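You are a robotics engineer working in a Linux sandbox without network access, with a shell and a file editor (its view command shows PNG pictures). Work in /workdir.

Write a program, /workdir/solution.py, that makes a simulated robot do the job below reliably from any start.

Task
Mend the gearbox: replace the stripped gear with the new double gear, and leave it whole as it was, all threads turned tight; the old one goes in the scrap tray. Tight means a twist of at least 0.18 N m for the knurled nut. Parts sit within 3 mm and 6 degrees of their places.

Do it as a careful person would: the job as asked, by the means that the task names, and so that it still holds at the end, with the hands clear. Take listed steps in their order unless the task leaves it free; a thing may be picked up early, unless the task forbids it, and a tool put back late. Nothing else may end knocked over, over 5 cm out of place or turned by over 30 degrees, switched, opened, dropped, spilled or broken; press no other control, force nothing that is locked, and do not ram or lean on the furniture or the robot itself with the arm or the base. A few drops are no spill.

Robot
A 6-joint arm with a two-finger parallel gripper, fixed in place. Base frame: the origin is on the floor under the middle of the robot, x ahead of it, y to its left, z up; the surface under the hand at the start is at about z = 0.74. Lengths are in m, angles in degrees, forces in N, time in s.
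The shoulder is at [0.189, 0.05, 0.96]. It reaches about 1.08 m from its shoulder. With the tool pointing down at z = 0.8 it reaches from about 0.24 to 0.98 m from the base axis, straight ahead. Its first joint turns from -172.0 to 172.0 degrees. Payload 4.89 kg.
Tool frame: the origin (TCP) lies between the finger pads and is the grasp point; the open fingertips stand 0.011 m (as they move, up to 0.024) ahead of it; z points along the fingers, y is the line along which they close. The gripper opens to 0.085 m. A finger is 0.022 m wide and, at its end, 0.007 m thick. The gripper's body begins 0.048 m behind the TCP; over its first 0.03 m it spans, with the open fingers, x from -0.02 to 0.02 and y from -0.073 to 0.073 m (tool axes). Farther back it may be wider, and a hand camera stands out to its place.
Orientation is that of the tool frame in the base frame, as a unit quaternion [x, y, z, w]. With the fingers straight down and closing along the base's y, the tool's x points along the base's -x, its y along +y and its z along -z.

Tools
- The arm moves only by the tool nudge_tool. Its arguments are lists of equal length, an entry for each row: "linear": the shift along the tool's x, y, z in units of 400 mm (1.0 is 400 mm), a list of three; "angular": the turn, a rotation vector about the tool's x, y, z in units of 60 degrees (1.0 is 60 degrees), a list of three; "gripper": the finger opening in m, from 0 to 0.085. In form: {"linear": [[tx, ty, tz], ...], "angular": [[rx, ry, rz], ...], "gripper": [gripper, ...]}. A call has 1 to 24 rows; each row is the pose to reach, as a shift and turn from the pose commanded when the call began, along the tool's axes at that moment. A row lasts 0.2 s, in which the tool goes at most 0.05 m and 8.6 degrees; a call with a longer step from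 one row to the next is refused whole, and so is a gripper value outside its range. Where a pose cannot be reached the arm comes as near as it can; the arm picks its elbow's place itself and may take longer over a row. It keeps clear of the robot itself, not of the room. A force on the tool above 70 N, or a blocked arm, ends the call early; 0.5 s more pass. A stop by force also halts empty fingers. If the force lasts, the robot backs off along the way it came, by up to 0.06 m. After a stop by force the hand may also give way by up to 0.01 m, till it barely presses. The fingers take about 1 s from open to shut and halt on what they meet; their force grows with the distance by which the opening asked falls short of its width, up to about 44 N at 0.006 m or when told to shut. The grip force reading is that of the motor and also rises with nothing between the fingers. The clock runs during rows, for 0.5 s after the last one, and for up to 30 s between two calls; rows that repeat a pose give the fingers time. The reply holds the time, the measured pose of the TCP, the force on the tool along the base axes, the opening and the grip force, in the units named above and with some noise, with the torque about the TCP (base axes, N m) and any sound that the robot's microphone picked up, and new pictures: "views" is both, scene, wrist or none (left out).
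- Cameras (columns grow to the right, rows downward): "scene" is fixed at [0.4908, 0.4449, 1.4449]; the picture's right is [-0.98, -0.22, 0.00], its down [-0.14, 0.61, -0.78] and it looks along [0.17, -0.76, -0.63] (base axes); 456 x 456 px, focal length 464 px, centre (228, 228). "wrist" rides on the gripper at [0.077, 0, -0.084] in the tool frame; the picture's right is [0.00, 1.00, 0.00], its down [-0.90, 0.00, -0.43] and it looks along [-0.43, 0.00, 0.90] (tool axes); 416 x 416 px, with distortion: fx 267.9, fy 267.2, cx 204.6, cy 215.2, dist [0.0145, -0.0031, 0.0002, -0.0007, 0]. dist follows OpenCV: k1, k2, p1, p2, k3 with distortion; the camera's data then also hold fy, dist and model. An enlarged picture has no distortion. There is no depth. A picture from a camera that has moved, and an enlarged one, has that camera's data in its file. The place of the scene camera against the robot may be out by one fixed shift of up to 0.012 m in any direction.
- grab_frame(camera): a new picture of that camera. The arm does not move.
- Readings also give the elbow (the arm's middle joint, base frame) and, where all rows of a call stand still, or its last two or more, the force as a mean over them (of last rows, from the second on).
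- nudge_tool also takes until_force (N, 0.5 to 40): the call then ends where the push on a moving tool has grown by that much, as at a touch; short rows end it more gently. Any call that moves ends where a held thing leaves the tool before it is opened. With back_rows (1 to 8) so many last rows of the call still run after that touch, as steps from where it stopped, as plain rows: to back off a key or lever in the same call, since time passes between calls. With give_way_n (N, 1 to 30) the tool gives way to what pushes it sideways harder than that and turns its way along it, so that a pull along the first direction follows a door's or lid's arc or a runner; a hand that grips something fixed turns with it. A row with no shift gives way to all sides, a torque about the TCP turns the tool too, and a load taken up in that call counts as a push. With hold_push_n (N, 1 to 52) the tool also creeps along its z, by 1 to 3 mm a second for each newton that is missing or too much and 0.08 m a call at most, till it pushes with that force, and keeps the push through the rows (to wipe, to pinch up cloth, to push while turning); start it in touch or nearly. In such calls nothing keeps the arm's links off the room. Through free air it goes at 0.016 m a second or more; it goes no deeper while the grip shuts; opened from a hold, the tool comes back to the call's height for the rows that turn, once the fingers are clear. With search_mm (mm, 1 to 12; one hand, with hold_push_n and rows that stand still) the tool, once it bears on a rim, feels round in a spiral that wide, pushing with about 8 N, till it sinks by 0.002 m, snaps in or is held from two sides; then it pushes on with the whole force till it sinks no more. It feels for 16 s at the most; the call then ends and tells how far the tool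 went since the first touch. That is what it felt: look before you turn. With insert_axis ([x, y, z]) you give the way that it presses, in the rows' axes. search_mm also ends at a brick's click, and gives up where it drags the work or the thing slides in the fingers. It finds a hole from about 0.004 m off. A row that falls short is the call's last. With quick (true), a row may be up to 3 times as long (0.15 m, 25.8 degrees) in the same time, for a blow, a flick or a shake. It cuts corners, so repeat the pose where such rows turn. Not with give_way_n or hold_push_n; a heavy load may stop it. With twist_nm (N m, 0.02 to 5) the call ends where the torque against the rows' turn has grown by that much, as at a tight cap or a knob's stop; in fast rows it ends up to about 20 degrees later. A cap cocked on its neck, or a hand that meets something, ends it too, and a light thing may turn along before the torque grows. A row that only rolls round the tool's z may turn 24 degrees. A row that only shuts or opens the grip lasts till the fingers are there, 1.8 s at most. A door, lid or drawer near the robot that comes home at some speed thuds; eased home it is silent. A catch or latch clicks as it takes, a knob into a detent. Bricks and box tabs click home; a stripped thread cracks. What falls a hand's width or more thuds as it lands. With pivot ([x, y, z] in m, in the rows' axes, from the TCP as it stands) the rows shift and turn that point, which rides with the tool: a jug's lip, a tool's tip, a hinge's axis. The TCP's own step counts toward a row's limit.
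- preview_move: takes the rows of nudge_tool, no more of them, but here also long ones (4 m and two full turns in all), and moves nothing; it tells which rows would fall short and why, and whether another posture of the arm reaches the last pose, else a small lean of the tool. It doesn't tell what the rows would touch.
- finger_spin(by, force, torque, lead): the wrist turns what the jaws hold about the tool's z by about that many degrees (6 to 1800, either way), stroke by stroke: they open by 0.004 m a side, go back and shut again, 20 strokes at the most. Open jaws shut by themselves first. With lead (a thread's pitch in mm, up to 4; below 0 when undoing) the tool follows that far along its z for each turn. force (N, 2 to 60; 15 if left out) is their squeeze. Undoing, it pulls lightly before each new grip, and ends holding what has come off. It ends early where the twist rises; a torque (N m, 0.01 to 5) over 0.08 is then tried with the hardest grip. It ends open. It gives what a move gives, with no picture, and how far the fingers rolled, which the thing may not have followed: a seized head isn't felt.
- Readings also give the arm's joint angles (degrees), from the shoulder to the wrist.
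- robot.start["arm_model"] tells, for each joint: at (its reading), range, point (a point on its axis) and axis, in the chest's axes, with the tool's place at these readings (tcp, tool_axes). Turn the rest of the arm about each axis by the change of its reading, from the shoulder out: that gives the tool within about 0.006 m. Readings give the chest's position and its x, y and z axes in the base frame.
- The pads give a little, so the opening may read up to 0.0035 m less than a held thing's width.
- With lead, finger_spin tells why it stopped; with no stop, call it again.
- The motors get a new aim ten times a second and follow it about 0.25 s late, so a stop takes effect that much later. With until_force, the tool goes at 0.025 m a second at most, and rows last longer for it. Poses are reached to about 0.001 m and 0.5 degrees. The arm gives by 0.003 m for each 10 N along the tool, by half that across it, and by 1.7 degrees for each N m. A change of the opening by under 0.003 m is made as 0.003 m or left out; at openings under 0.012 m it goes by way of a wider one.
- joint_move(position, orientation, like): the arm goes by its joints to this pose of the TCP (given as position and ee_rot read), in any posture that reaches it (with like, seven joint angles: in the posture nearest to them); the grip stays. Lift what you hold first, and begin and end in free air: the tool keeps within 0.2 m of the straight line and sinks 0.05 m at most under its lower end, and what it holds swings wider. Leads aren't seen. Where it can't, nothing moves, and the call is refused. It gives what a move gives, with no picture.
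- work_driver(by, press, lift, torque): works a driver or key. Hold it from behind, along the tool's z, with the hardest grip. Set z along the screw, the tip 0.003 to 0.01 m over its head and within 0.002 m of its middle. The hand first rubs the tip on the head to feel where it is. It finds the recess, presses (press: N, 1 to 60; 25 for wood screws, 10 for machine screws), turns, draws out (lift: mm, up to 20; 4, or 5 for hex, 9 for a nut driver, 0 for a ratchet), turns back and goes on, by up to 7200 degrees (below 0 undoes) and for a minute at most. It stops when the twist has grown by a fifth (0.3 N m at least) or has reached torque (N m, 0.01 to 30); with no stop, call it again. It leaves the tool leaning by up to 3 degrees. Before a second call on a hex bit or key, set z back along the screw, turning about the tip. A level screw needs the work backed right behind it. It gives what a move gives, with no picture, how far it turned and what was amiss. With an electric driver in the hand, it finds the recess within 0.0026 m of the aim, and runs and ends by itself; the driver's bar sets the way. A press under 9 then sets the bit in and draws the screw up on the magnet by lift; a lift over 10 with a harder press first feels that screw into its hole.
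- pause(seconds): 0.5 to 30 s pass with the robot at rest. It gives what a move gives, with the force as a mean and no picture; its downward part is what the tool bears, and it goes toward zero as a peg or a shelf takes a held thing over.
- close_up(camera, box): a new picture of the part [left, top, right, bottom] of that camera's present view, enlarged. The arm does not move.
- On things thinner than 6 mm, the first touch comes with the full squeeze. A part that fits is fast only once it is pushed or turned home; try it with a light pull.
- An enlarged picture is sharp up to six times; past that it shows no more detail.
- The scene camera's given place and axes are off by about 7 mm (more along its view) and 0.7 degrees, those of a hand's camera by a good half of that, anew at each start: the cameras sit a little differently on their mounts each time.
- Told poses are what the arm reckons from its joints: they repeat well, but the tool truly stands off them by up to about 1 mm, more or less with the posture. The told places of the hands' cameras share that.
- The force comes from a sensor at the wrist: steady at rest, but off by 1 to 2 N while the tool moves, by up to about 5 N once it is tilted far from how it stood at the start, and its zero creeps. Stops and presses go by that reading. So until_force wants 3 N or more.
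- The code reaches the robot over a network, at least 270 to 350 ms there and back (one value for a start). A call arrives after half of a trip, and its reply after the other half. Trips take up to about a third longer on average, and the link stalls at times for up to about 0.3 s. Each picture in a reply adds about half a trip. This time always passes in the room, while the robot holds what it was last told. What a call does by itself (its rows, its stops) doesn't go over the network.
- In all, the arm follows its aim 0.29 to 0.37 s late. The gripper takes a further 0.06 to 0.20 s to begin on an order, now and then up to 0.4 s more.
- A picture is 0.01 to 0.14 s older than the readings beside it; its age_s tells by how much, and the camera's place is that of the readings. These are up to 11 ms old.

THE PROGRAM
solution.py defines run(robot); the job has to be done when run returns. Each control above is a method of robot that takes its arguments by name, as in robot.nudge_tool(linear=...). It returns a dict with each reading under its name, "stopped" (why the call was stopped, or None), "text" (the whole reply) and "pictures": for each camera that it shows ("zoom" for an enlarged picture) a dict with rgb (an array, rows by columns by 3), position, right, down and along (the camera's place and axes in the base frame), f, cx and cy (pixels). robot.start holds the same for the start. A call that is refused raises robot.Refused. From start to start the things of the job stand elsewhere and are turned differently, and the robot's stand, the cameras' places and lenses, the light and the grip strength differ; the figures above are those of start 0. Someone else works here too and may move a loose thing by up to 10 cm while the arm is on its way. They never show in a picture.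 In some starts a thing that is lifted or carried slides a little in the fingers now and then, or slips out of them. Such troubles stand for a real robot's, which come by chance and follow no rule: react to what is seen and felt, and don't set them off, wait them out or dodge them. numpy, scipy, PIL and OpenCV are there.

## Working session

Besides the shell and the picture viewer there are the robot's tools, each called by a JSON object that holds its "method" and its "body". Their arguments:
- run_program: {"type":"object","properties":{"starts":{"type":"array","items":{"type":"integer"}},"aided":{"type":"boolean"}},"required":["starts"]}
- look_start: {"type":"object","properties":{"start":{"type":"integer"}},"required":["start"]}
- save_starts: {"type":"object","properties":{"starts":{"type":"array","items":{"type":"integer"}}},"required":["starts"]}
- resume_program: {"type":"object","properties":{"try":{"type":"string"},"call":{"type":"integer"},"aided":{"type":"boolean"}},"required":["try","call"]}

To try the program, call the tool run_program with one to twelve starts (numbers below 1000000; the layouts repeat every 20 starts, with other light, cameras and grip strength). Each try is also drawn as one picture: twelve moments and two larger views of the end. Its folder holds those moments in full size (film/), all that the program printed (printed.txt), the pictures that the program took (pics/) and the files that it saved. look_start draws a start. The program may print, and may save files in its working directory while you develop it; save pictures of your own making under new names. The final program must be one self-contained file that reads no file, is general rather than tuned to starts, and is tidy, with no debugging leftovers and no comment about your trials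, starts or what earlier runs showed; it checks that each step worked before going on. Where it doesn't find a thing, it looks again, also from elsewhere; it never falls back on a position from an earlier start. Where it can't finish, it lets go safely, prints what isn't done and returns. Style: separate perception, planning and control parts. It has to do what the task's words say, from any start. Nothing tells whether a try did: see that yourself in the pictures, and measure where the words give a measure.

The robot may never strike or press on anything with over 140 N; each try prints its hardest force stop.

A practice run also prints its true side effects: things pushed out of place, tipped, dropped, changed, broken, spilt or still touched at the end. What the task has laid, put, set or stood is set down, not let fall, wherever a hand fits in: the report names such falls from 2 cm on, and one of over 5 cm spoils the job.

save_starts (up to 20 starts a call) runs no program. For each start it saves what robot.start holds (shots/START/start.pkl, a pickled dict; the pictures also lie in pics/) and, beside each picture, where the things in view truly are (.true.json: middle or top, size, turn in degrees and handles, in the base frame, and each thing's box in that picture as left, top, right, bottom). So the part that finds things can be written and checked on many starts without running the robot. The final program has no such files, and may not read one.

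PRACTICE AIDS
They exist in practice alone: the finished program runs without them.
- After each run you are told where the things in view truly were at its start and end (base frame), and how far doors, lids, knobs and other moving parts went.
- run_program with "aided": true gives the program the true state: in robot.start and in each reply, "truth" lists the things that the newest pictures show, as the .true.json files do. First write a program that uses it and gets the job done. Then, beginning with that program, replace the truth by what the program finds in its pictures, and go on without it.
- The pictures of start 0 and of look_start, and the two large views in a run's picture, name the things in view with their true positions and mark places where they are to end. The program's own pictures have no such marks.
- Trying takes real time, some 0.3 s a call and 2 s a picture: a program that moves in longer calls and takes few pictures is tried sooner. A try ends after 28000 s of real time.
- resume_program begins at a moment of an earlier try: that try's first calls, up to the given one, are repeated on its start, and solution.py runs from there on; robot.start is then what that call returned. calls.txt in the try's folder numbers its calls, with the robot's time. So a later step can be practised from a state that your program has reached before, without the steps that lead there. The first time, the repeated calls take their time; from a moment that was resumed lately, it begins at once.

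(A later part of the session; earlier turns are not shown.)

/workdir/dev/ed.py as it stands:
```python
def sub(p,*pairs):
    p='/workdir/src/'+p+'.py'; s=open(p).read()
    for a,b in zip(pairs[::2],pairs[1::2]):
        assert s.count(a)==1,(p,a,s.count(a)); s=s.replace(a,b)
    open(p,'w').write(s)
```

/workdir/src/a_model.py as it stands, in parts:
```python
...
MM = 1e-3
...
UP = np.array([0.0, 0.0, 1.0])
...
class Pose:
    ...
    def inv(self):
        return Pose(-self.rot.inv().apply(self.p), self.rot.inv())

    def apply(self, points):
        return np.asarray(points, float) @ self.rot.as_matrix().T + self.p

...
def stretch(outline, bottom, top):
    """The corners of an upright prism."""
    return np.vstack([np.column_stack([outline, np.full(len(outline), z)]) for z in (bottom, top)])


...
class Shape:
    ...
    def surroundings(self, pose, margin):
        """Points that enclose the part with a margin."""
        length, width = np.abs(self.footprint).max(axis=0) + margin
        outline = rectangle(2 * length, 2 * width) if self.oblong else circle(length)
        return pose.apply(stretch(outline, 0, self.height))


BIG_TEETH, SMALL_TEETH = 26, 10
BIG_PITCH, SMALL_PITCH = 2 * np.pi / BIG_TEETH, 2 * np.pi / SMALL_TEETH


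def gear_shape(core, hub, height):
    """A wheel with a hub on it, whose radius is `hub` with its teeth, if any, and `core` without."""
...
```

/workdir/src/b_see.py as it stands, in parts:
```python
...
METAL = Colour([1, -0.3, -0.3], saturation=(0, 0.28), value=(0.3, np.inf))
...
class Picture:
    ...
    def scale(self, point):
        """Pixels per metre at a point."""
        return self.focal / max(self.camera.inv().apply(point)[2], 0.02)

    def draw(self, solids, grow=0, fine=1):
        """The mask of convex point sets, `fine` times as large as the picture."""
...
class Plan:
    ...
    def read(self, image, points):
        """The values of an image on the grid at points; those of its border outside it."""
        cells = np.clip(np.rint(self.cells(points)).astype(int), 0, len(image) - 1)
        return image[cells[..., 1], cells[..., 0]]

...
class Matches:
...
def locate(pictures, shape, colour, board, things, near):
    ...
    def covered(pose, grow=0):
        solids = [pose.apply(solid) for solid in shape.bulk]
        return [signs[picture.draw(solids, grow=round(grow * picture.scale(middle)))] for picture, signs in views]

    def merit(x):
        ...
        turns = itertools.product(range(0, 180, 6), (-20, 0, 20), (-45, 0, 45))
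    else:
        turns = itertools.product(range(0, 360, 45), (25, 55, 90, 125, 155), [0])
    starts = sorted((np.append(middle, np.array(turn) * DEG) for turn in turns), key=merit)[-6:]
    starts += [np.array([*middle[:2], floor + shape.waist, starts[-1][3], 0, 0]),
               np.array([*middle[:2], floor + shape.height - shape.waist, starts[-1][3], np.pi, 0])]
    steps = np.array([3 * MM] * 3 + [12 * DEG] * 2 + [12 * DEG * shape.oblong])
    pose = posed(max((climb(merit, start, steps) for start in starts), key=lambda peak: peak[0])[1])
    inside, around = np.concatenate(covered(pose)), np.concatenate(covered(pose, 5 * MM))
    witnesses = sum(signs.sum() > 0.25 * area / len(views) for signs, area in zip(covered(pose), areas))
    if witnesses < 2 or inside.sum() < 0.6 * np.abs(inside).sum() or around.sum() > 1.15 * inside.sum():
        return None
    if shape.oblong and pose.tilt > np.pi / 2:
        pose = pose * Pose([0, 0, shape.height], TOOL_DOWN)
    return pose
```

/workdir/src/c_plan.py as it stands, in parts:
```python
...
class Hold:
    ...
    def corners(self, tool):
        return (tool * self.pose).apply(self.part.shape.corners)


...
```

View /workdir/dev/m.png

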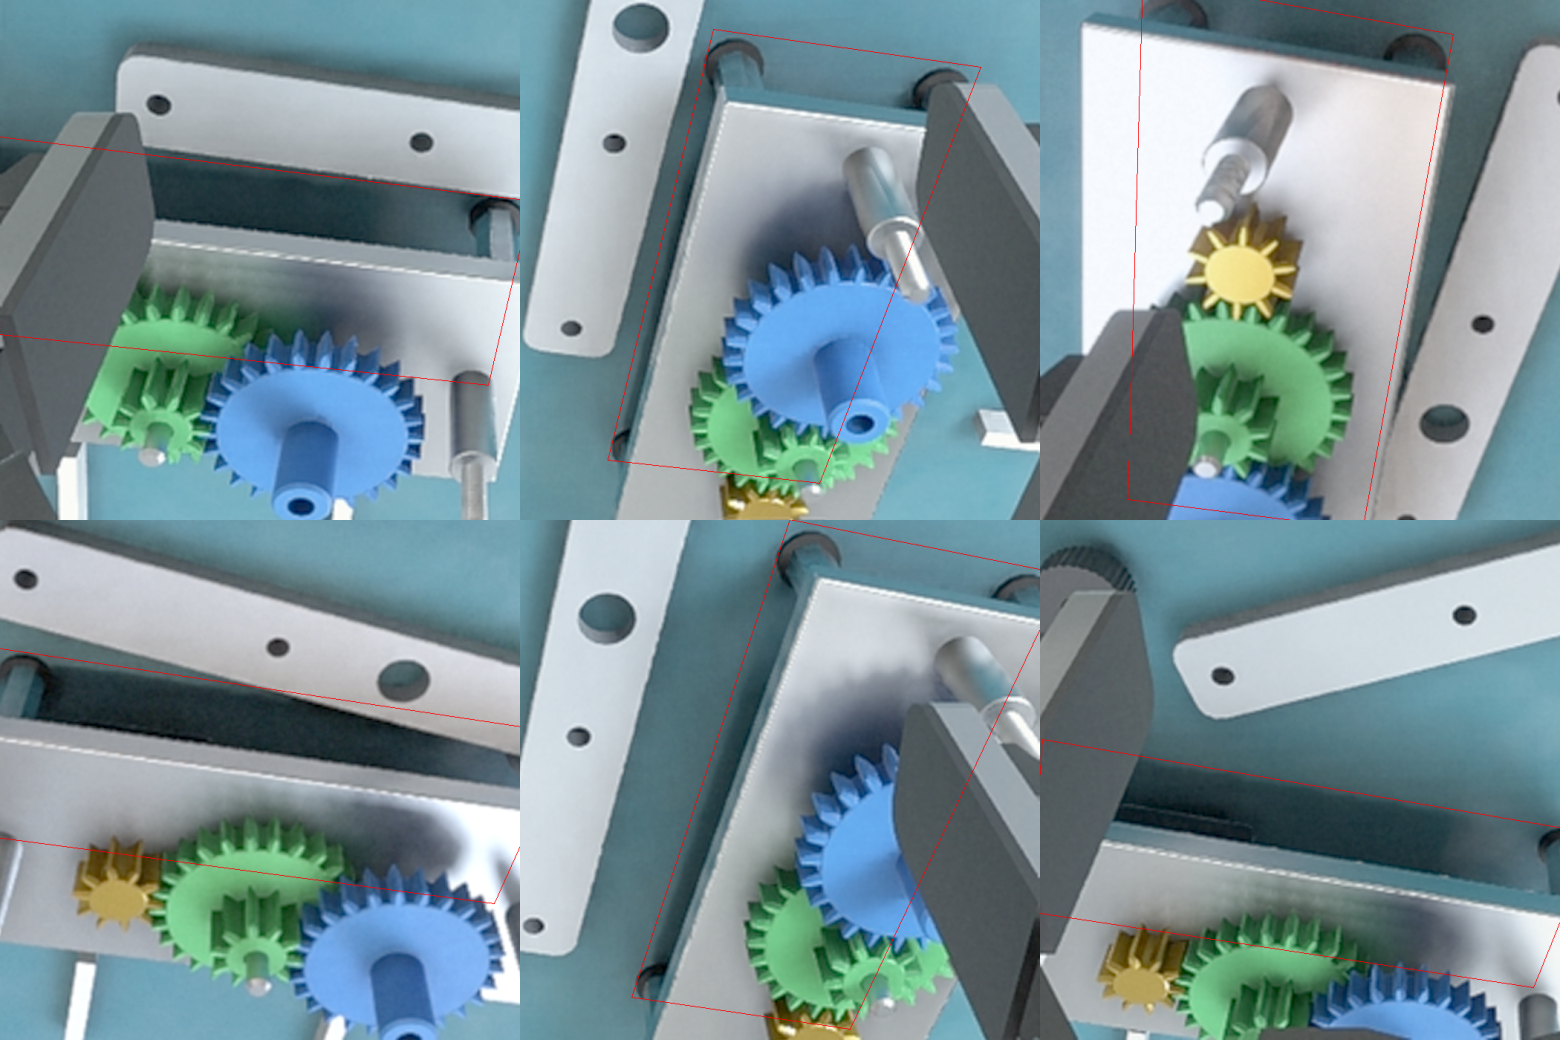

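```bash
cd /workdir && cat > /tmp/e6.py <<'EOF'
exec(open('/workdir/dev/ed.py').read())
sub('a_model','''        return pose.apply(stretch(outline, 0, self.height))
''','''        return pose.apply(stretch(outline, 0, self.height))

    def upper_face(self, pose):
        """The corners of the face of a box-like part that looks up the most."""
        up = pose.rot.inv().apply(UP)
        along = self.corners @ (np.sign(up) * (np.abs(up) == np.abs(up).max()))
        return pose.apply(self.corners[along > along.max() - 1 * MM])
''')
sub('b_see','''        return [signs[picture.draw(solids, grow=round(grow * picture.scale(middle)))] for picture, signs in views]
''','''        for picture, signs in views:
            mask = picture.draw(solids, grow=round(grow * picture.scale(middle)))
            if colour is METAL and not grow:        # its sides mirror the board
                mask &= (signs > 0) | picture.draw([shape.upper_face(pose)])
            yield signs[mask]
''',"np.concatenate(covered(pose)), np.concatenate(covered(pose, 5 * MM))","(np.concatenate(list(covered(pose, grow))) for grow in (0, 5 * MM))")
EOF
python3 /tmp/e6.py;  OMP_NUM_THREADS=1 python3 dev/tl.py '01[57]*' BRIDGE
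```

```text
015_start3:1 bearing true z754 tilt 0 | [-0.1  1.8  0.2] tilt 1 | [-0.1  1.4 -0. ] tilt 1 3.8s
017_start1:1 bearing true z779 tilt 0 | [ -1.   -0.6 -24.9] tilt 0 | [ -1.   -0.8 -25. ] tilt 0 3.4s
017_start12:1 bearing true z848 tilt 1 | None | None 2.6s
017_start12:2 bearing true z754 tilt 0 | [ 0.6 -1.4  4. ] tilt 18 | [ 0.8 -0.5  0.5] tilt 0 3.6s
017_start12:3 bearing true z754 tilt 0 | [ 0.9 -0.1  1.1] tilt 2 | [ 0.7 -0.1  0.5] tilt 0 4.0s
017_start12:4 bearing true z754 tilt 0 | [ 1.5 -0.6  0.3] tilt 1 | [ 1.5 -0.8  0.3] tilt 1 3.4s
017_start12:5 bearing true z754 tilt 0 | [ 1.4 -0.7  0.7] tilt 2 | [ 1.6 -0.5  0.2] tilt 1 3.3s
017_start12:6 bearing true z754 tilt 0 | [ 1.4 -0.5  0.7] tilt 0 | [ 1.6 -0.9  0.5] tilt 1 3.5s
017_start12:7 bearing true z754 tilt 0 | [ 1.1 -0.1  1.1] tilt 1 | [ 1.1 -0.7  0.5] tilt 2 2.8s
017_start12:8 bearing true z754 tilt 0 | [ 0.8 -0.1  2.6] tilt 10 | [ 1.  -0.5  0.3] tilt 1 7.9s
017_start12:9 bearing true z754 tilt 0 | [-2.6  6.3  3.2] tilt 14 | [ 1.3 -0.5  0.3] tilt 1 5.9s
017_start12:10 bearing true z754 tilt 0 | [ 1.6 -0.9  1.4] tilt 1 | [0.6 0.7 0.3] tilt 1 6.6s
017_start12:11 bearing true z778 tilt 0 | [  0.3  -0.4 -22.8] tilt 5 | [  0.3   0.2 -23.9] tilt 1 5.8s
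017_start13:1 bearing true z846 tilt 0 | [ 58.8   3.1 -85.9] tilt 25 | [ 58.6   2.7 -90.8] tilt 2 3.0s
017_start13:2 bearing true z846 tilt 0 | [ 58.6   2.3 -86.7] tilt 21 | [ 58.2   2.7 -89.9] tilt 6 3.3s
017_start13:3 bearing true z756 tilt 1 | [-0.6 -1.2  1.4] tilt 13 | [ 0.3 -1.2  0.1] tilt 2 3.7s
017_start13:4 bearing true z754 tilt 0 | [-1.2 -1.7  1.4] tilt 6 | [-0.4 -1.5  0.2] tilt 0 3.6s
017_start13:5 bearing true z754 tilt 0 | [-1.1 -0.9  1.6] tilt 7 | [-0.3 -0.9  0.1] tilt 1 3.8s
017_start13:6 bearing true z754 tilt 0 | [-1.2 -1.7  1.9] tilt 9 | [-0.5 -0.9  0.1] tilt 0 3.8s
017_start13:7 bearing true z754 tilt 0 | [-1.1 -1.1  1.9] tilt 7 | [-0.4 -0.9  0.4] tilt 1 4.0s
017_start13:8 bearing true z754 tilt 0 | [-1.5 -1.9  1.9] tilt 9 | [-0.5 -1.1  0.4] tilt 1 4.0s
017_start13:9 bearing true z754 tilt 0 | [-0.8 -0.   1.3] tilt 6 | [ 0.3 -0.4 -0.1] tilt 0 3.8s
017_start13:10 bearing true z754 tilt 0 | [ 0.1 -1.   0.4] tilt 1 | [ 0.3 -1.   0.1] tilt 0 3.4s
017_start13:11 bearing true z754 tilt 0 | [-0.1 -0.4  1.2] tilt 6 | [ 0.4 -1.1  0.2] tilt 0 3.5s
017_start13:12 bearing true z754 tilt 0 | [-0.  -1.1  3.9] tilt 18 | [ 0.5 -1.3  0.1] tilt 1 3.5s
017_start2:1 bearing true z763 tilt 6 | [-1.7  0.7  0.6] tilt 6 | [-1.7  0.9  0.1] tilt 6 4.0s
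017_start2:2 bearing true z754 tilt 180 | [-0.8  0.3  0.6] tilt 5 | [-4.2  1.4  8.5] tilt 45 2.9s
017_start2:3 bearing true z754 tilt 180 | [-0.8  0.5  0.6] tilt 5 | [-3.3  2.4  8.3] tilt 45 3.6s
017_start2:4 bearing true z754 tilt 180 | [-1.   0.2  0.6] tilt 5 | [-0.8  0.2 -0.5] tilt 0 2.7s
017_start2:5 bearing true z754 tilt 180 | [-1.6 -0.1  1.2] tilt 7 | [-0.6  0.8  0.3] tilt 1 3.1s
017_start2:6 bearing true z754 tilt 180 | [-1.2  0.   0.6] tilt 5 | [-3.7  2.8  8.1] tilt 45 4.9s
017_start2:7 bearing true z754 tilt 180 | [-1.2 -0.1  0.6] tilt 5 | [-3.2  3.1  8.3] tilt 45 3.1s
017_start2:8 bearing true z754 tilt 180 | [-0.8  0.4  0.6] tilt 5 | [-1.   0.2 -0.5] tilt 0 2.9s
017_start2:9 bearing true z754 tilt 180 | [-1.   0.1  0.6] tilt 5 | [-4.2  2.1  8.5] tilt 45 2.8s
017_start2:10 bearing true z754 tilt 180 | [-0.9  0.3  0.6] tilt 5 | [-4.2  1.8  8.5] tilt 45 3.2s
017_start2:11 bearing true z754 tilt 180 | [-1.   0.2  0.6] tilt 5 | [-1.2  0.2  0.3] tilt 3 2.8s
017_start2:12 bearing true z754 tilt 180 | [-0.9  0.2  0.6] tilt 5 | [-0.9  0.4 -0.1] tilt 0 3.4s
017_start2:13 bearing true z754 tilt 180 | [-1.1  0.1  0.6] tilt 5 | [-1.1  0.1 -0.3] tilt 0 3.4s
017_start3:1 bearing true z754 tilt 0 | [-0.9  1.   0.7] tilt 4 | [1.1 0.  9.8] tilt 45 3.3s
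017_start3:3 bearing true z754 tilt 0 | [-0.9  1.8 -0. ] tilt 1 | [-0.5  1.6 -0.2] tilt 0 3.3s
017_start3:4 bearing true z754 tilt 0 | [-0.4  1.7  0.3] tilt 1 | [-0.6  1.5 -0.1] tilt 1 2.9s
017_start3:5 bearing true z754 tilt 0 | [ 0.5  0.8 -0.3] tilt 0 | [ 0.3  0.8 -0.3] tilt 0 5.6s
017_start4:1 bearing true z754 tilt 0 | [-0.3  0.9  0.5] tilt 2 | [-0.1  0.9 -0. ] tilt 0 3.5s
017_start8:1 bearing true z754 tilt 0 | [-0.2  0.9 -0.6] tilt 0 | [-0.   0.7 -0.6] tilt 0 3.2s
017_start8:2 bearing true z754 tilt 0 | [-0.3  0.9 -0.6] tilt 0 | [-0.3  0.9 -0.7] tilt 0 2.9s
017_start8:3 bearing true z754 tilt 0 | [-0.4  0.9 -0.6] tilt 0 | [-0.3  0.9 -0.6] tilt 0 3.4s
```

```bash
cd /workdir && cat > /tmp/e7.py <<'EOF'
exec(open('/workdir/dev/ed.py').read())
sub('a_model','''    def upper_face(self, pose):
        """The corners of the face of a box-like part that looks up the most."""
        up = pose.rot.inv().apply(UP)
        along = self.corners @ (np.sign(up) * (np.abs(up) == np.abs(up).max()))
        return pose.apply(self.corners[along > along.max() - 1 * MM])
''','''    def upper_faces(self, pose):
        """The corners of each face of a box-like part that looks upwards."""
        up = pose.rot.inv().apply(UP)
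        return [pose.apply(self.corners[along > along.max() - 1 * MM])
                for along in (self.corners * np.sign(up)).T[np.abs(up) > 0.35]]
''')
sub('b_see','''            if colour is METAL and not grow:        # its sides mirror the board
                mask &= (signs > 0) | picture.draw([shape.upper_face(pose)])
            yield signs[mask]
''','''            if colour is METAL and not grow:        # its sides may mirror the board
                yield np.where(picture.draw(shape.upper_faces(pose))[mask], signs[mask], signs[mask].clip(-0.2))
            else:
                yield signs[mask]
''')
EOF
python3 /tmp/e7.py;  OMP_NUM_THREADS=1 python3 dev/tl.py '01[57]*' BRIDGE | cut -c1-130
```

```text
015_start3:1 bearing true z754 tilt 0 | [-0.1  1.8  0.2] tilt 1 | [-0.1  1.4 -0. ] tilt 1 5.4s
017_start1:1 bearing true z779 tilt 0 | [ -1.   -0.6 -24.9] tilt 0 | [ -1.   -0.8 -25. ] tilt 0 5.9s
017_start12:1 bearing true z848 tilt 1 | None | [ 75.6 -20.7 -89.7] tilt 18 11.4s
017_start12:2 bearing true z754 tilt 0 | [ 0.6 -1.4  4. ] tilt 18 | [ 0.8 -0.5  0.5] tilt 0 5.7s
017_start12:3 bearing true z754 tilt 0 | [ 0.9 -0.1  1.1] tilt 2 | [ 0.7 -0.1  0.7] tilt 1 6.5s
017_start12:4 bearing true z754 tilt 0 | [ 1.5 -0.6  0.3] tilt 1 | [ 1.5 -0.8  0.3] tilt 1 5.9s
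017_start12:5 bearing true z754 tilt 0 | [ 1.4 -0.7  0.7] tilt 2 | [ 1.6 -0.3  0.3] tilt 1 5.9s
017_start12:6 bearing true z754 tilt 0 | [ 1.4 -0.5  0.7] tilt 0 | [ 1.6 -0.5  0.5] tilt 0 4.9s
017_start12:7 bearing true z754 tilt 0 | [ 1.1 -0.1  1.1] tilt 1 | [ 1.1 -0.5  0.7] tilt 2 3.6s
017_start12:8 bearing true z754 tilt 0 | [ 0.8 -0.1  2.6] tilt 10 | [ 1.  -0.5  0.3] tilt 1 11.8s
017_start12:9 bearing true z754 tilt 0 | [-2.6  6.3  3.2] tilt 14 | [ 1.5 -0.7  0.3] tilt 1 7.0s
017_start12:10 bearing true z754 tilt 0 | [ 1.6 -0.9  1.4] tilt 1 | [ 1.6 -0.9  0.3] tilt 1 8.9s
017_start12:11 bearing true z778 tilt 0 | [  0.3  -0.4 -22.8] tilt 5 | [  0.3   0.2 -23.7] tilt 1 8.4s
017_start13:1 bearing true z846 tilt 0 | [ 58.8   3.1 -85.9] tilt 25 | [ 58.4   3.1 -90.4] tilt 3 5.1s
017_start13:2 bearing true z846 tilt 0 | [ 58.6   2.3 -86.7] tilt 21 | [ 58.2   2.7 -89.9] tilt 6 5.7s
017_start13:3 bearing true z756 tilt 1 | [-0.6 -1.2  1.4] tilt 13 | [ 0.3 -1.2  0.5] tilt 4 6.7s
017_start13:4 bearing true z754 tilt 0 | [-1.2 -1.7  1.4] tilt 6 | [-0.4 -1.5  0.2] tilt 0 6.4s
017_start13:5 bearing true z754 tilt 0 | [-1.1 -0.9  1.6] tilt 7 | [-0.5 -1.3  0.4] tilt 1 6.9s
017_start13:6 bearing true z754 tilt 0 | [-1.2 -1.7  1.9] tilt 9 | [-0.5 -0.9  0.4] tilt 1 6.7s
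017_start13:7 bearing true z754 tilt 0 | [-1.1 -1.1  1.9] tilt 7 | [-0.6 -1.5  0.7] tilt 1 6.9s
017_start13:8 bearing true z754 tilt 0 | [-1.5 -1.9  1.9] tilt 9 | [-0.5 -1.3  0.4] tilt 1 6.0s
017_start13:9 bearing true z754 tilt 0 | [-0.8 -0.   1.3] tilt 6 | [ 0.1 -0.4  0.1] tilt 1 6.1s
017_start13:10 bearing true z754 tilt 0 | [ 0.1 -1.   0.4] tilt 1 | [ 0.3 -0.8  0.1] tilt 0 6.1s
017_start13:11 bearing true z754 tilt 0 | [-0.1 -0.4  1.2] tilt 6 | [ 0.2 -1.1  0.4] tilt 0 6.4s
017_start13:12 bearing true z754 tilt 0 | [-0.  -1.1  3.9] tilt 18 | [ 0.4 -1.1  0.2] tilt 0 6.2s
017_start2:1 bearing true z763 tilt 6 | [-1.7  0.7  0.6] tilt 6 | [-1.7  0.9  0.1] tilt 6 7.0s
017_start2:2 bearing true z754 tilt 180 | [-0.8  0.3  0.6] tilt 5 | [-1.   0.3  0.6] tilt 4 4.5s
017_start2:3 bearing true z754 tilt 180 | [-0.8  0.5  0.6] tilt 5 | [-1.   0.3 -0.3] tilt 1 5.5s
017_start2:4 bearing true z754 tilt 180 | [-1.   0.2  0.6] tilt 5 | [-1.   0.  -0.1] tilt 1 5.1s
017_start2:5 bearing true z754 tilt 180 | [-1.6 -0.1  1.2] tilt 7 | [-1.   0.3  0.3] tilt 1 4.6s
017_start2:6 bearing true z754 tilt 180 | [-1.2  0.   0.6] tilt 5 | [-0.7  0.4 -0.5] tilt 0 5.9s
017_start2:7 bearing true z754 tilt 180 | [-1.2 -0.1  0.6] tilt 5 | [-0.8  0.2 -0.5] tilt 0 4.2s
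017_start2:8 bearing true z754 tilt 180 | [-0.8  0.4  0.6] tilt 5 | [-0.8  0.4 -0.5] tilt 0 4.6s
017_start2:9 bearing true z754 tilt 180 | [-1.   0.1  0.6] tilt 5 | [-0.8  0.4  0.3] tilt 3 4.0s
017_start2:10 bearing true z754 tilt 180 | [-0.9  0.3  0.6] tilt 5 | [-1.2  0.1  0.3] tilt 3 3.7s
017_start2:11 bearing true z754 tilt 180 | [-1.   0.2  0.6] tilt 5 | [-1.2  0.2  0.6] tilt 4 5.9s
017_start2:12 bearing true z754 tilt 180 | [-0.9  0.2  0.6] tilt 5 | [-0.9  0.4  0.6] tilt 4 4.8s
017_start2:13 bearing true z754 tilt 180 | [-1.1  0.1  0.6] tilt 5 | [-1.1  0.1 -0.1] tilt 1 4.2s
017_start3:1 bearing true z754 tilt 0 | [-0.9  1.   0.7] tilt 4 | [-0.6  1.3 -0. ] tilt 1 5.9s
017_start3:3 bearing true z754 tilt 0 | [-0.9  1.8 -0. ] tilt 1 | [-0.7  1.8 -0.2] tilt 0 6.3s
017_start3:4 bearing true z754 tilt 0 | [-0.4  1.7  0.3] tilt 1 | [-0.2  1.7 -0. ] tilt 0 5.3s
017_start3:5 bearing true z754 tilt 0 | [ 0.5  0.8 -0.3] tilt 0 | [ 0.3  0.8 -0.3] tilt 0 6.9s
017_start4:1 bearing true z754 tilt 0 | [-0.3  0.9  0.5] tilt 2 | [-0.1  0.9 -0.1] tilt 0 5.1s
017_start8:1 bearing true z754 tilt 0 | [-0.2  0.9 -0.6] tilt 0 | [-0.   1.1 -0.7] tilt 0 4.2s
017_start8:2 bearing true z754 tilt 0 | [-0.3  0.9 -0.6] tilt 0 | [-0.3  1.2 -0.6] tilt 0 4.0s
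017_start8:3 bearing true z754 tilt 0 | [-0.4  0.9 -0.6] tilt 0 | [-0.4  0.9 -0.6] tilt 0 4.9s
```

```bash
cd /workdir; ls; wc -l src/*
```

```text
dev
old
pics
runs
shots
solution.py
src
start0
  286 src/a_model.py
  501 src/b_see.py
  470 src/c_plan.py
  138 src/d_control.py
  497 src/e_job.py
 1892 total
```

```bash
cd /workdir; cat src/a_model.py
```

```text
"""Mend the gearbox: take it apart, swap the stripped gear for the new one, put it together again.

The file has five parts: geometry and part models, perception, planning, control, and the job.
Lengths are in metres and angles in radians, unless a name or a unit says otherwise.
"""
import contextlib
import itertools

import cv2
import numpy as np
from scipy.ndimage import map_coordinates
from scipy.optimize import least_squares
from scipy.spatial.transform import Rotation

MM = 1e-3
DEG = np.pi / 180
UP = np.array([0.0, 0.0, 1.0])


class Trouble(Exception):
    """The job cannot be finished; the message says why."""


class Setback(Trouble):
    """An attempt has failed, and may be made again after a fresh look."""


# ======================================================================================
# Geometry and part models
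# ======================================================================================

class Pose:
    """A rigid transform."""

    def __init__(self, p=(0.0, 0.0, 0.0), rot=None):
        self.p = np.array(p, float)
        self.rot = Rotation.identity() if rot is None else rot

    def __mul__(self, other):
        return Pose(self.apply(other.p), self.rot * other.rot)

    def inv(self):
        return Pose(-self.rot.inv().apply(self.p), self.rot.inv())

    def apply(self, points):
        return np.asarray(points, float) @ self.rot.as_matrix().T + self.p

    def shifted(self, shift):
        return Pose(self.p + shift, self.rot)

    def raised(self, height):
        return self.shifted(UP * height)

    def at_height(self, z):
        return self.raised(z - self.p[2])

    def varied(self, change):
        """Shifted by change[:3] and turned about its own origin by change[3:6], in outer axes."""
        return Pose(self.p + change[:3], Rotation.from_rotvec(change[3:6]) * self.rot)

    def change_to(self, other):
        return np.append(other.p - self.p, (other.rot * self.rot.inv()).as_rotvec())

    def is_near(self, other, distance, angle):
        change = self.change_to(other)
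        return np.linalg.norm(change[:3]) < distance and np.linalg.norm(change[3:]) < angle

    def turned(self, angle):
        return self.varied([0, 0, 0, 0, 0, angle])

    @property
    def yaw(self):
        x = self.rot.apply([1, 0, 0])
        return np.arctan2(x[1], x[0])

    @property
    def tilt(self):
        return np.arccos(np.clip(self.rot.apply(UP)[2], -1, 1))


def level(p, yaw=0.0):
    return Pose(p, Rotation.from_euler("z", yaw))


def wrap(angle, period=2 * np.pi):
    return (angle + period / 2) % period - period / 2


def heading(angle):
    return np.array([np.cos(angle), np.sin(angle), 0.0])


def apart(a, b):
    """Horizontal distance between two points."""
    return float(np.hypot(a[0] - b[0], a[1] - b[1]))


def beyond(pose, size, points):
    """How far points lie outside a level rectangle, seen from above; negative inside it."""
    return (np.abs(pose.inv().apply(points)[..., :2]) - size / 2).max(axis=-1)


def circle(radius, x=0.0, corners=32):
    angle = np.arange(corners) * 2 * np.pi / corners
    return np.column_stack([x + radius * np.cos(angle), radius * np.sin(angle)])


def rectangle(length, width, corner=0.0):
    outline = []
    for quarter, (sx, sy) in enumerate([(1, 1), (-1, 1), (-1, -1), (1, -1)]):
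        for angle in (quarter + np.linspace(0, 1, 4 if corner else 1)) * np.pi / 2:
            outline.append([sx * (length / 2 - corner) + corner * np.cos(angle),
                            sy * (width / 2 - corner) + corner * np.sin(angle)])
    return np.array(outline)


def toothed_wheel(teeth, bottom, top):
    """The prisms of a spur gear of module 2 mm, with one tooth along x."""
    pitch = teeth * MM
    tooth = pitch * np.array([1, 0]) + MM * np.array(
        [[-2.7, -1.25], [0, -1.1], [1.9, -0.35], [1.9, 0.35], [0, 1.1], [-2.7, 1.25]])
    prisms = [(circle(pitch - 2.5 * MM, corners=2 * teeth), bottom, top)]
    for angle in np.arange(teeth) * 2 * np.pi / teeth:
        c, s = np.cos(angle), np.sin(angle)
        prisms.append((tooth @ [[c, s], [-s, c]], bottom + 0.5 * MM, top - 0.7 * MM))
    return prisms


def stretch(outline, bottom, top):
    """The corners of an upright prism."""
    return np.vstack([np.column_stack([outline, np.full(len(outline), z)]) for z in (bottom, top)])


def edge_points(outline, z, spacing):
    """Points along a counter-clockwise outline at height z, with the outward normal at each."""
    rows = []
    for a, b in zip(outline, np.roll(outline, -1, axis=0)):
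        length = np.linalg.norm(b - a)
        count = max(1, round(length / spacing))
        for share in (np.arange(count) + 0.5) / count:
            rows.append([*(a + share * (b - a)), z, (b - a)[1] / length, (a - b)[0] / length, 0.0])
    return np.array(rows)


def spread(solids, cell):
    """Points all over convex point sets, about one to a cell."""
    points = np.vstack([np.linspace(a, b, 2 + int(np.linalg.norm(b - a) / cell))
                        for solid in solids for a, b in itertools.combinations(solid, 2)])
    corners = np.vstack(solids)
    return np.vstack([corners, points[np.unique(np.rint(points / cell), axis=0, return_index=True)[1]]])


class Shape:
    """A part as convex upright prisms, origin in the middle of its underside, holes in its top.
    `bulk` is a rougher form of it, whose first prism gives the footprint."""

    def __init__(self, prisms, period, spacing, holes=(), bulk=None):
        bulk = bulk or prisms
        self.solids = [stretch(*prism) for prism in prisms]
        self.bulk = [stretch(*prism) for prism in bulk]
        self.corners = np.vstack(self.bulk)
        self.footprint = bulk[0][0]
        self.area = cv2.contourArea(self.footprint.astype(np.float32))
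        self.radius = np.linalg.norm(self.footprint, axis=1).max()
        self.height = self.corners[:, 2].max()
        self.waist = (bulk[0][1] + bulk[0][2]) / 2      # height of the middle of its widest prism
        self.period = period        # turn after which the outline repeats; 0 for a round one
        self.oblong = period == np.pi
        self.edges = np.vstack([edge_points(outline, z, spacing)
                                for outline, bottom, top in prisms for z in {bottom, top}])
        self.rims = np.vstack([edge_points(hole[::-1], self.height, spacing) for hole in holes]
                              or [np.zeros((0, 6))])

    def surroundings(self, pose, margin):
        """Points that enclose the part with a margin."""
        length, width = np.abs(self.footprint).max(axis=0) + margin
        outline = rectangle(2 * length, 2 * width) if self.oblong else circle(length)
        return pose.apply(stretch(outline, 0, self.height))

    def upper_faces(self, pose):
        """The corners of each face of a box-like part that looks upwards."""
        up = pose.rot.inv().apply(UP)
        return [pose.apply(self.corners[along > along.max() - 1 * MM])
                for along in (self.corners * np.sign(up)).T[np.abs(up) > 0.35]]


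BIG_TEETH, SMALL_TEETH = 26, 10
BIG_PITCH, SMALL_PITCH = 2 * np.pi / BIG_TEETH, 2 * np.pi / SMALL_TEETH


def gear_shape(core, hub, height):
    """A wheel with a hub on it, whose radius is `hub` with its teeth, if any, and `core` without."""
    return Shape(toothed_wheel(BIG_TEETH, 0, 8 * MM) + [(circle(core), 8 * MM, height)],
                 BIG_PITCH, 1.2 * MM, [circle(3.25 * MM)],
                 [(circle(27 * MM, corners=24), 0, 8 * MM), (circle(hub, corners=12), 8 * MM, height)])


BOARD_SIZE = np.array([588, 328]) * MM      # of its teal face
BOARD_THICKNESS = 10 * MM
FIXTURE_HEIGHT = 10 * MM                    # of the pegs and rails on it

# Places in the gearbox: origin in the middle of the top of its plate, x towards the output gear.
PLATE_SIZE = np.array([170, 74]) * MM
PLATE_ABOVE_BOARD = 35 * MM
STUD_X = 73 * MM
STUD_TOP = 41 * MM
AXLE_TOP = 31.5 * MM
PINION_TOP = np.array([-40.0, 0, 12]) * MM
DOUBLE_SEAT = np.array([-3.7, 0, 3]) * MM
OUTPUT_SEAT = np.array([32.6, 0, 13]) * MM
BRIDGE_SEAT = np.array([0.0, 0, 25]) * MM
NUT_SEATS = [np.array([side * STUD_X, 0, 33 * MM]) for side in (1, -1)]
GEARBOX_TOP = 47 * MM
THREAD_PITCH_MM = 1.0
NUT_TURNS = 6                   # from where a nut's thread catches to its seat

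PLATE_SHAPE = Shape([(rectangle(*PLATE_SIZE), -0.5 * MM, -0.5 * MM)], np.pi, 3 * MM)
DOUBLE_SHAPE = gear_shape(7.5 * MM, 11 * MM, 20 * MM)
OUTPUT_SHAPE = gear_shape(7 * MM, 7 * MM, 26 * MM)
NUT_SHAPE = Shape([(circle(12.7 * MM, corners=64), 4 * MM, 14 * MM), (circle(6 * MM), 0, 4 * MM)],
                  0, 1.2 * MM, [circle(3.3 * MM)],
                  [(circle(12.9 * MM, corners=20), 4 * MM, 14 * MM), (circle(6.5 * MM, corners=12), 0, 4 * MM)])
BRIDGE_SHAPE = Shape([(rectangle(168 * MM, 28 * MM, 5 * MM), 0, 8 * MM)], np.pi, 1.5 * MM,
                     [circle(7.3 * MM, OUTPUT_SEAT[0]), circle(3.25 * MM, DOUBLE_SEAT[0], 16),
                      circle(3.5 * MM, STUD_X, 16), circle(3.5 * MM, -STUD_X, 16)])
TRAY_SIZE = np.array([120, 100]) * MM
TRAY_SHAPE = Shape([(rectangle(*TRAY_SIZE, 8 * MM), 0, 26 * MM)], np.pi, 3 * MM)
TRAY_FLOOR = 4 * MM
TRAY_SOLIDS = [stretch(rectangle(*TRAY_SIZE), 0, TRAY_FLOOR)] + [
    stretch(rectangle(*(TRAY_SIZE - np.abs(side) * (TRAY_SIZE - 4 * MM))) + side * (TRAY_SIZE / 2 - 2 * MM),
            0, TRAY_SHAPE.height) for side in np.array([[1, 0], [-1, 0], [0, 1], [0, -1]])]

# The fixed parts of the gearbox: what is under the plate, the plate with its pins, the motor pinion.
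GEARBOX_BASE = stretch(rectangle(*PLATE_SIZE), -PLATE_ABOVE_BOARD, -6 * MM)
GEARBOX_METAL = [stretch(rectangle(*PLATE_SIZE), -6 * MM, 0)] + [
    stretch(circle(radius, x, 12), 0, top)
    for x, shoulder, tip in ((STUD_X, BRIDGE_SEAT[2], STUD_TOP), (-STUD_X, BRIDGE_SEAT[2], STUD_TOP),
                             (OUTPUT_SEAT[0], OUTPUT_SEAT[2], AXLE_TOP), (DOUBLE_SEAT[0], DOUBLE_SEAT[2], AXLE_TOP))
    for radius, top in ((6 * MM, shoulder), (3 * MM, tip))]
MOTOR_PINION = stretch(circle(12 * MM, PINION_TOP[0], 12), 0, PINION_TOP[2])

# What may stand above the plate and hide its edges.
GEARBOX_WORKS = [stretch(rectangle(174 * MM, 30 * MM), 0, GEARBOX_TOP),
                 stretch(circle(29 * MM, DOUBLE_SEAT[0]), 0, 12 * MM),
                 stretch(circle(29 * MM, OUTPUT_SEAT[0]), 12 * MM, 22 * MM)]

# The hand, in the tool frame.
TOOL_DOWN = Rotation.from_euler("x", np.pi)     # fingers down, camera on the side of +x
FULL_OPENING = 85 * MM


def fingertip(opening):
    """How far the fingertips stand ahead of the TCP."""
    return np.interp(opening, np.array([0, 14, 26, 40, 56, 70, 85]) * MM,
                     np.array([23.6, 24.0, 23.5, 22.3, 19.5, 15.8, 10.6]) * MM)


def hand_solids(opening):
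    """Convex point sets that cover the fingers, their links and the gripper's body."""
    tip, half = fingertip(opening), opening / 2

    def slab(width, inner, outer, z):
        return [[x, y, z] for x in (-width, width) for y in (inner, outer)]

    finger = np.array(slab(11.5 * MM, half - 0.3 * MM, half + 8.5 * MM, tip + 0.5 * MM)
                      + slab(11.5 * MM, half - 0.3 * MM, half + 15 * MM, tip - 12 * MM)
                      + slab(13 * MM, half - 0.3 * MM, half + 18 * MM, tip - 40 * MM))
    link = np.array(slab(19 * MM, half, half + 20 * MM, tip - 33 * MM)
                    + slab(20 * MM, half + 20 * MM, half + 40 * MM, tip - 50 * MM)
                    + slab(20 * MM, 8 * MM, 75 * MM, -70 * MM))
    body = np.array(slab(21 * MM, -40 * MM, 40 * MM, -47 * MM) + slab(38 * MM, -45 * MM, 45 * MM, -75 * MM))
    return [finger, link, finger * [1, -1, 1], link * [1, -1, 1], body]


def hand_pose(position, yaw, lean=0.0):
    """Fingers down with the camera towards `yaw`, then the fingers swung away from it by `lean`."""
    return Pose(position, Rotation.from_euler("z", yaw) * TOOL_DOWN * Rotation.from_euler("y", -lean))


def backed_off(tool, distance):
    return tool * Pose([0, 0, -distance])


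def slant(tool):
    """How far the fingers are from pointing straight down."""
    return np.pi - tool.tilt
```

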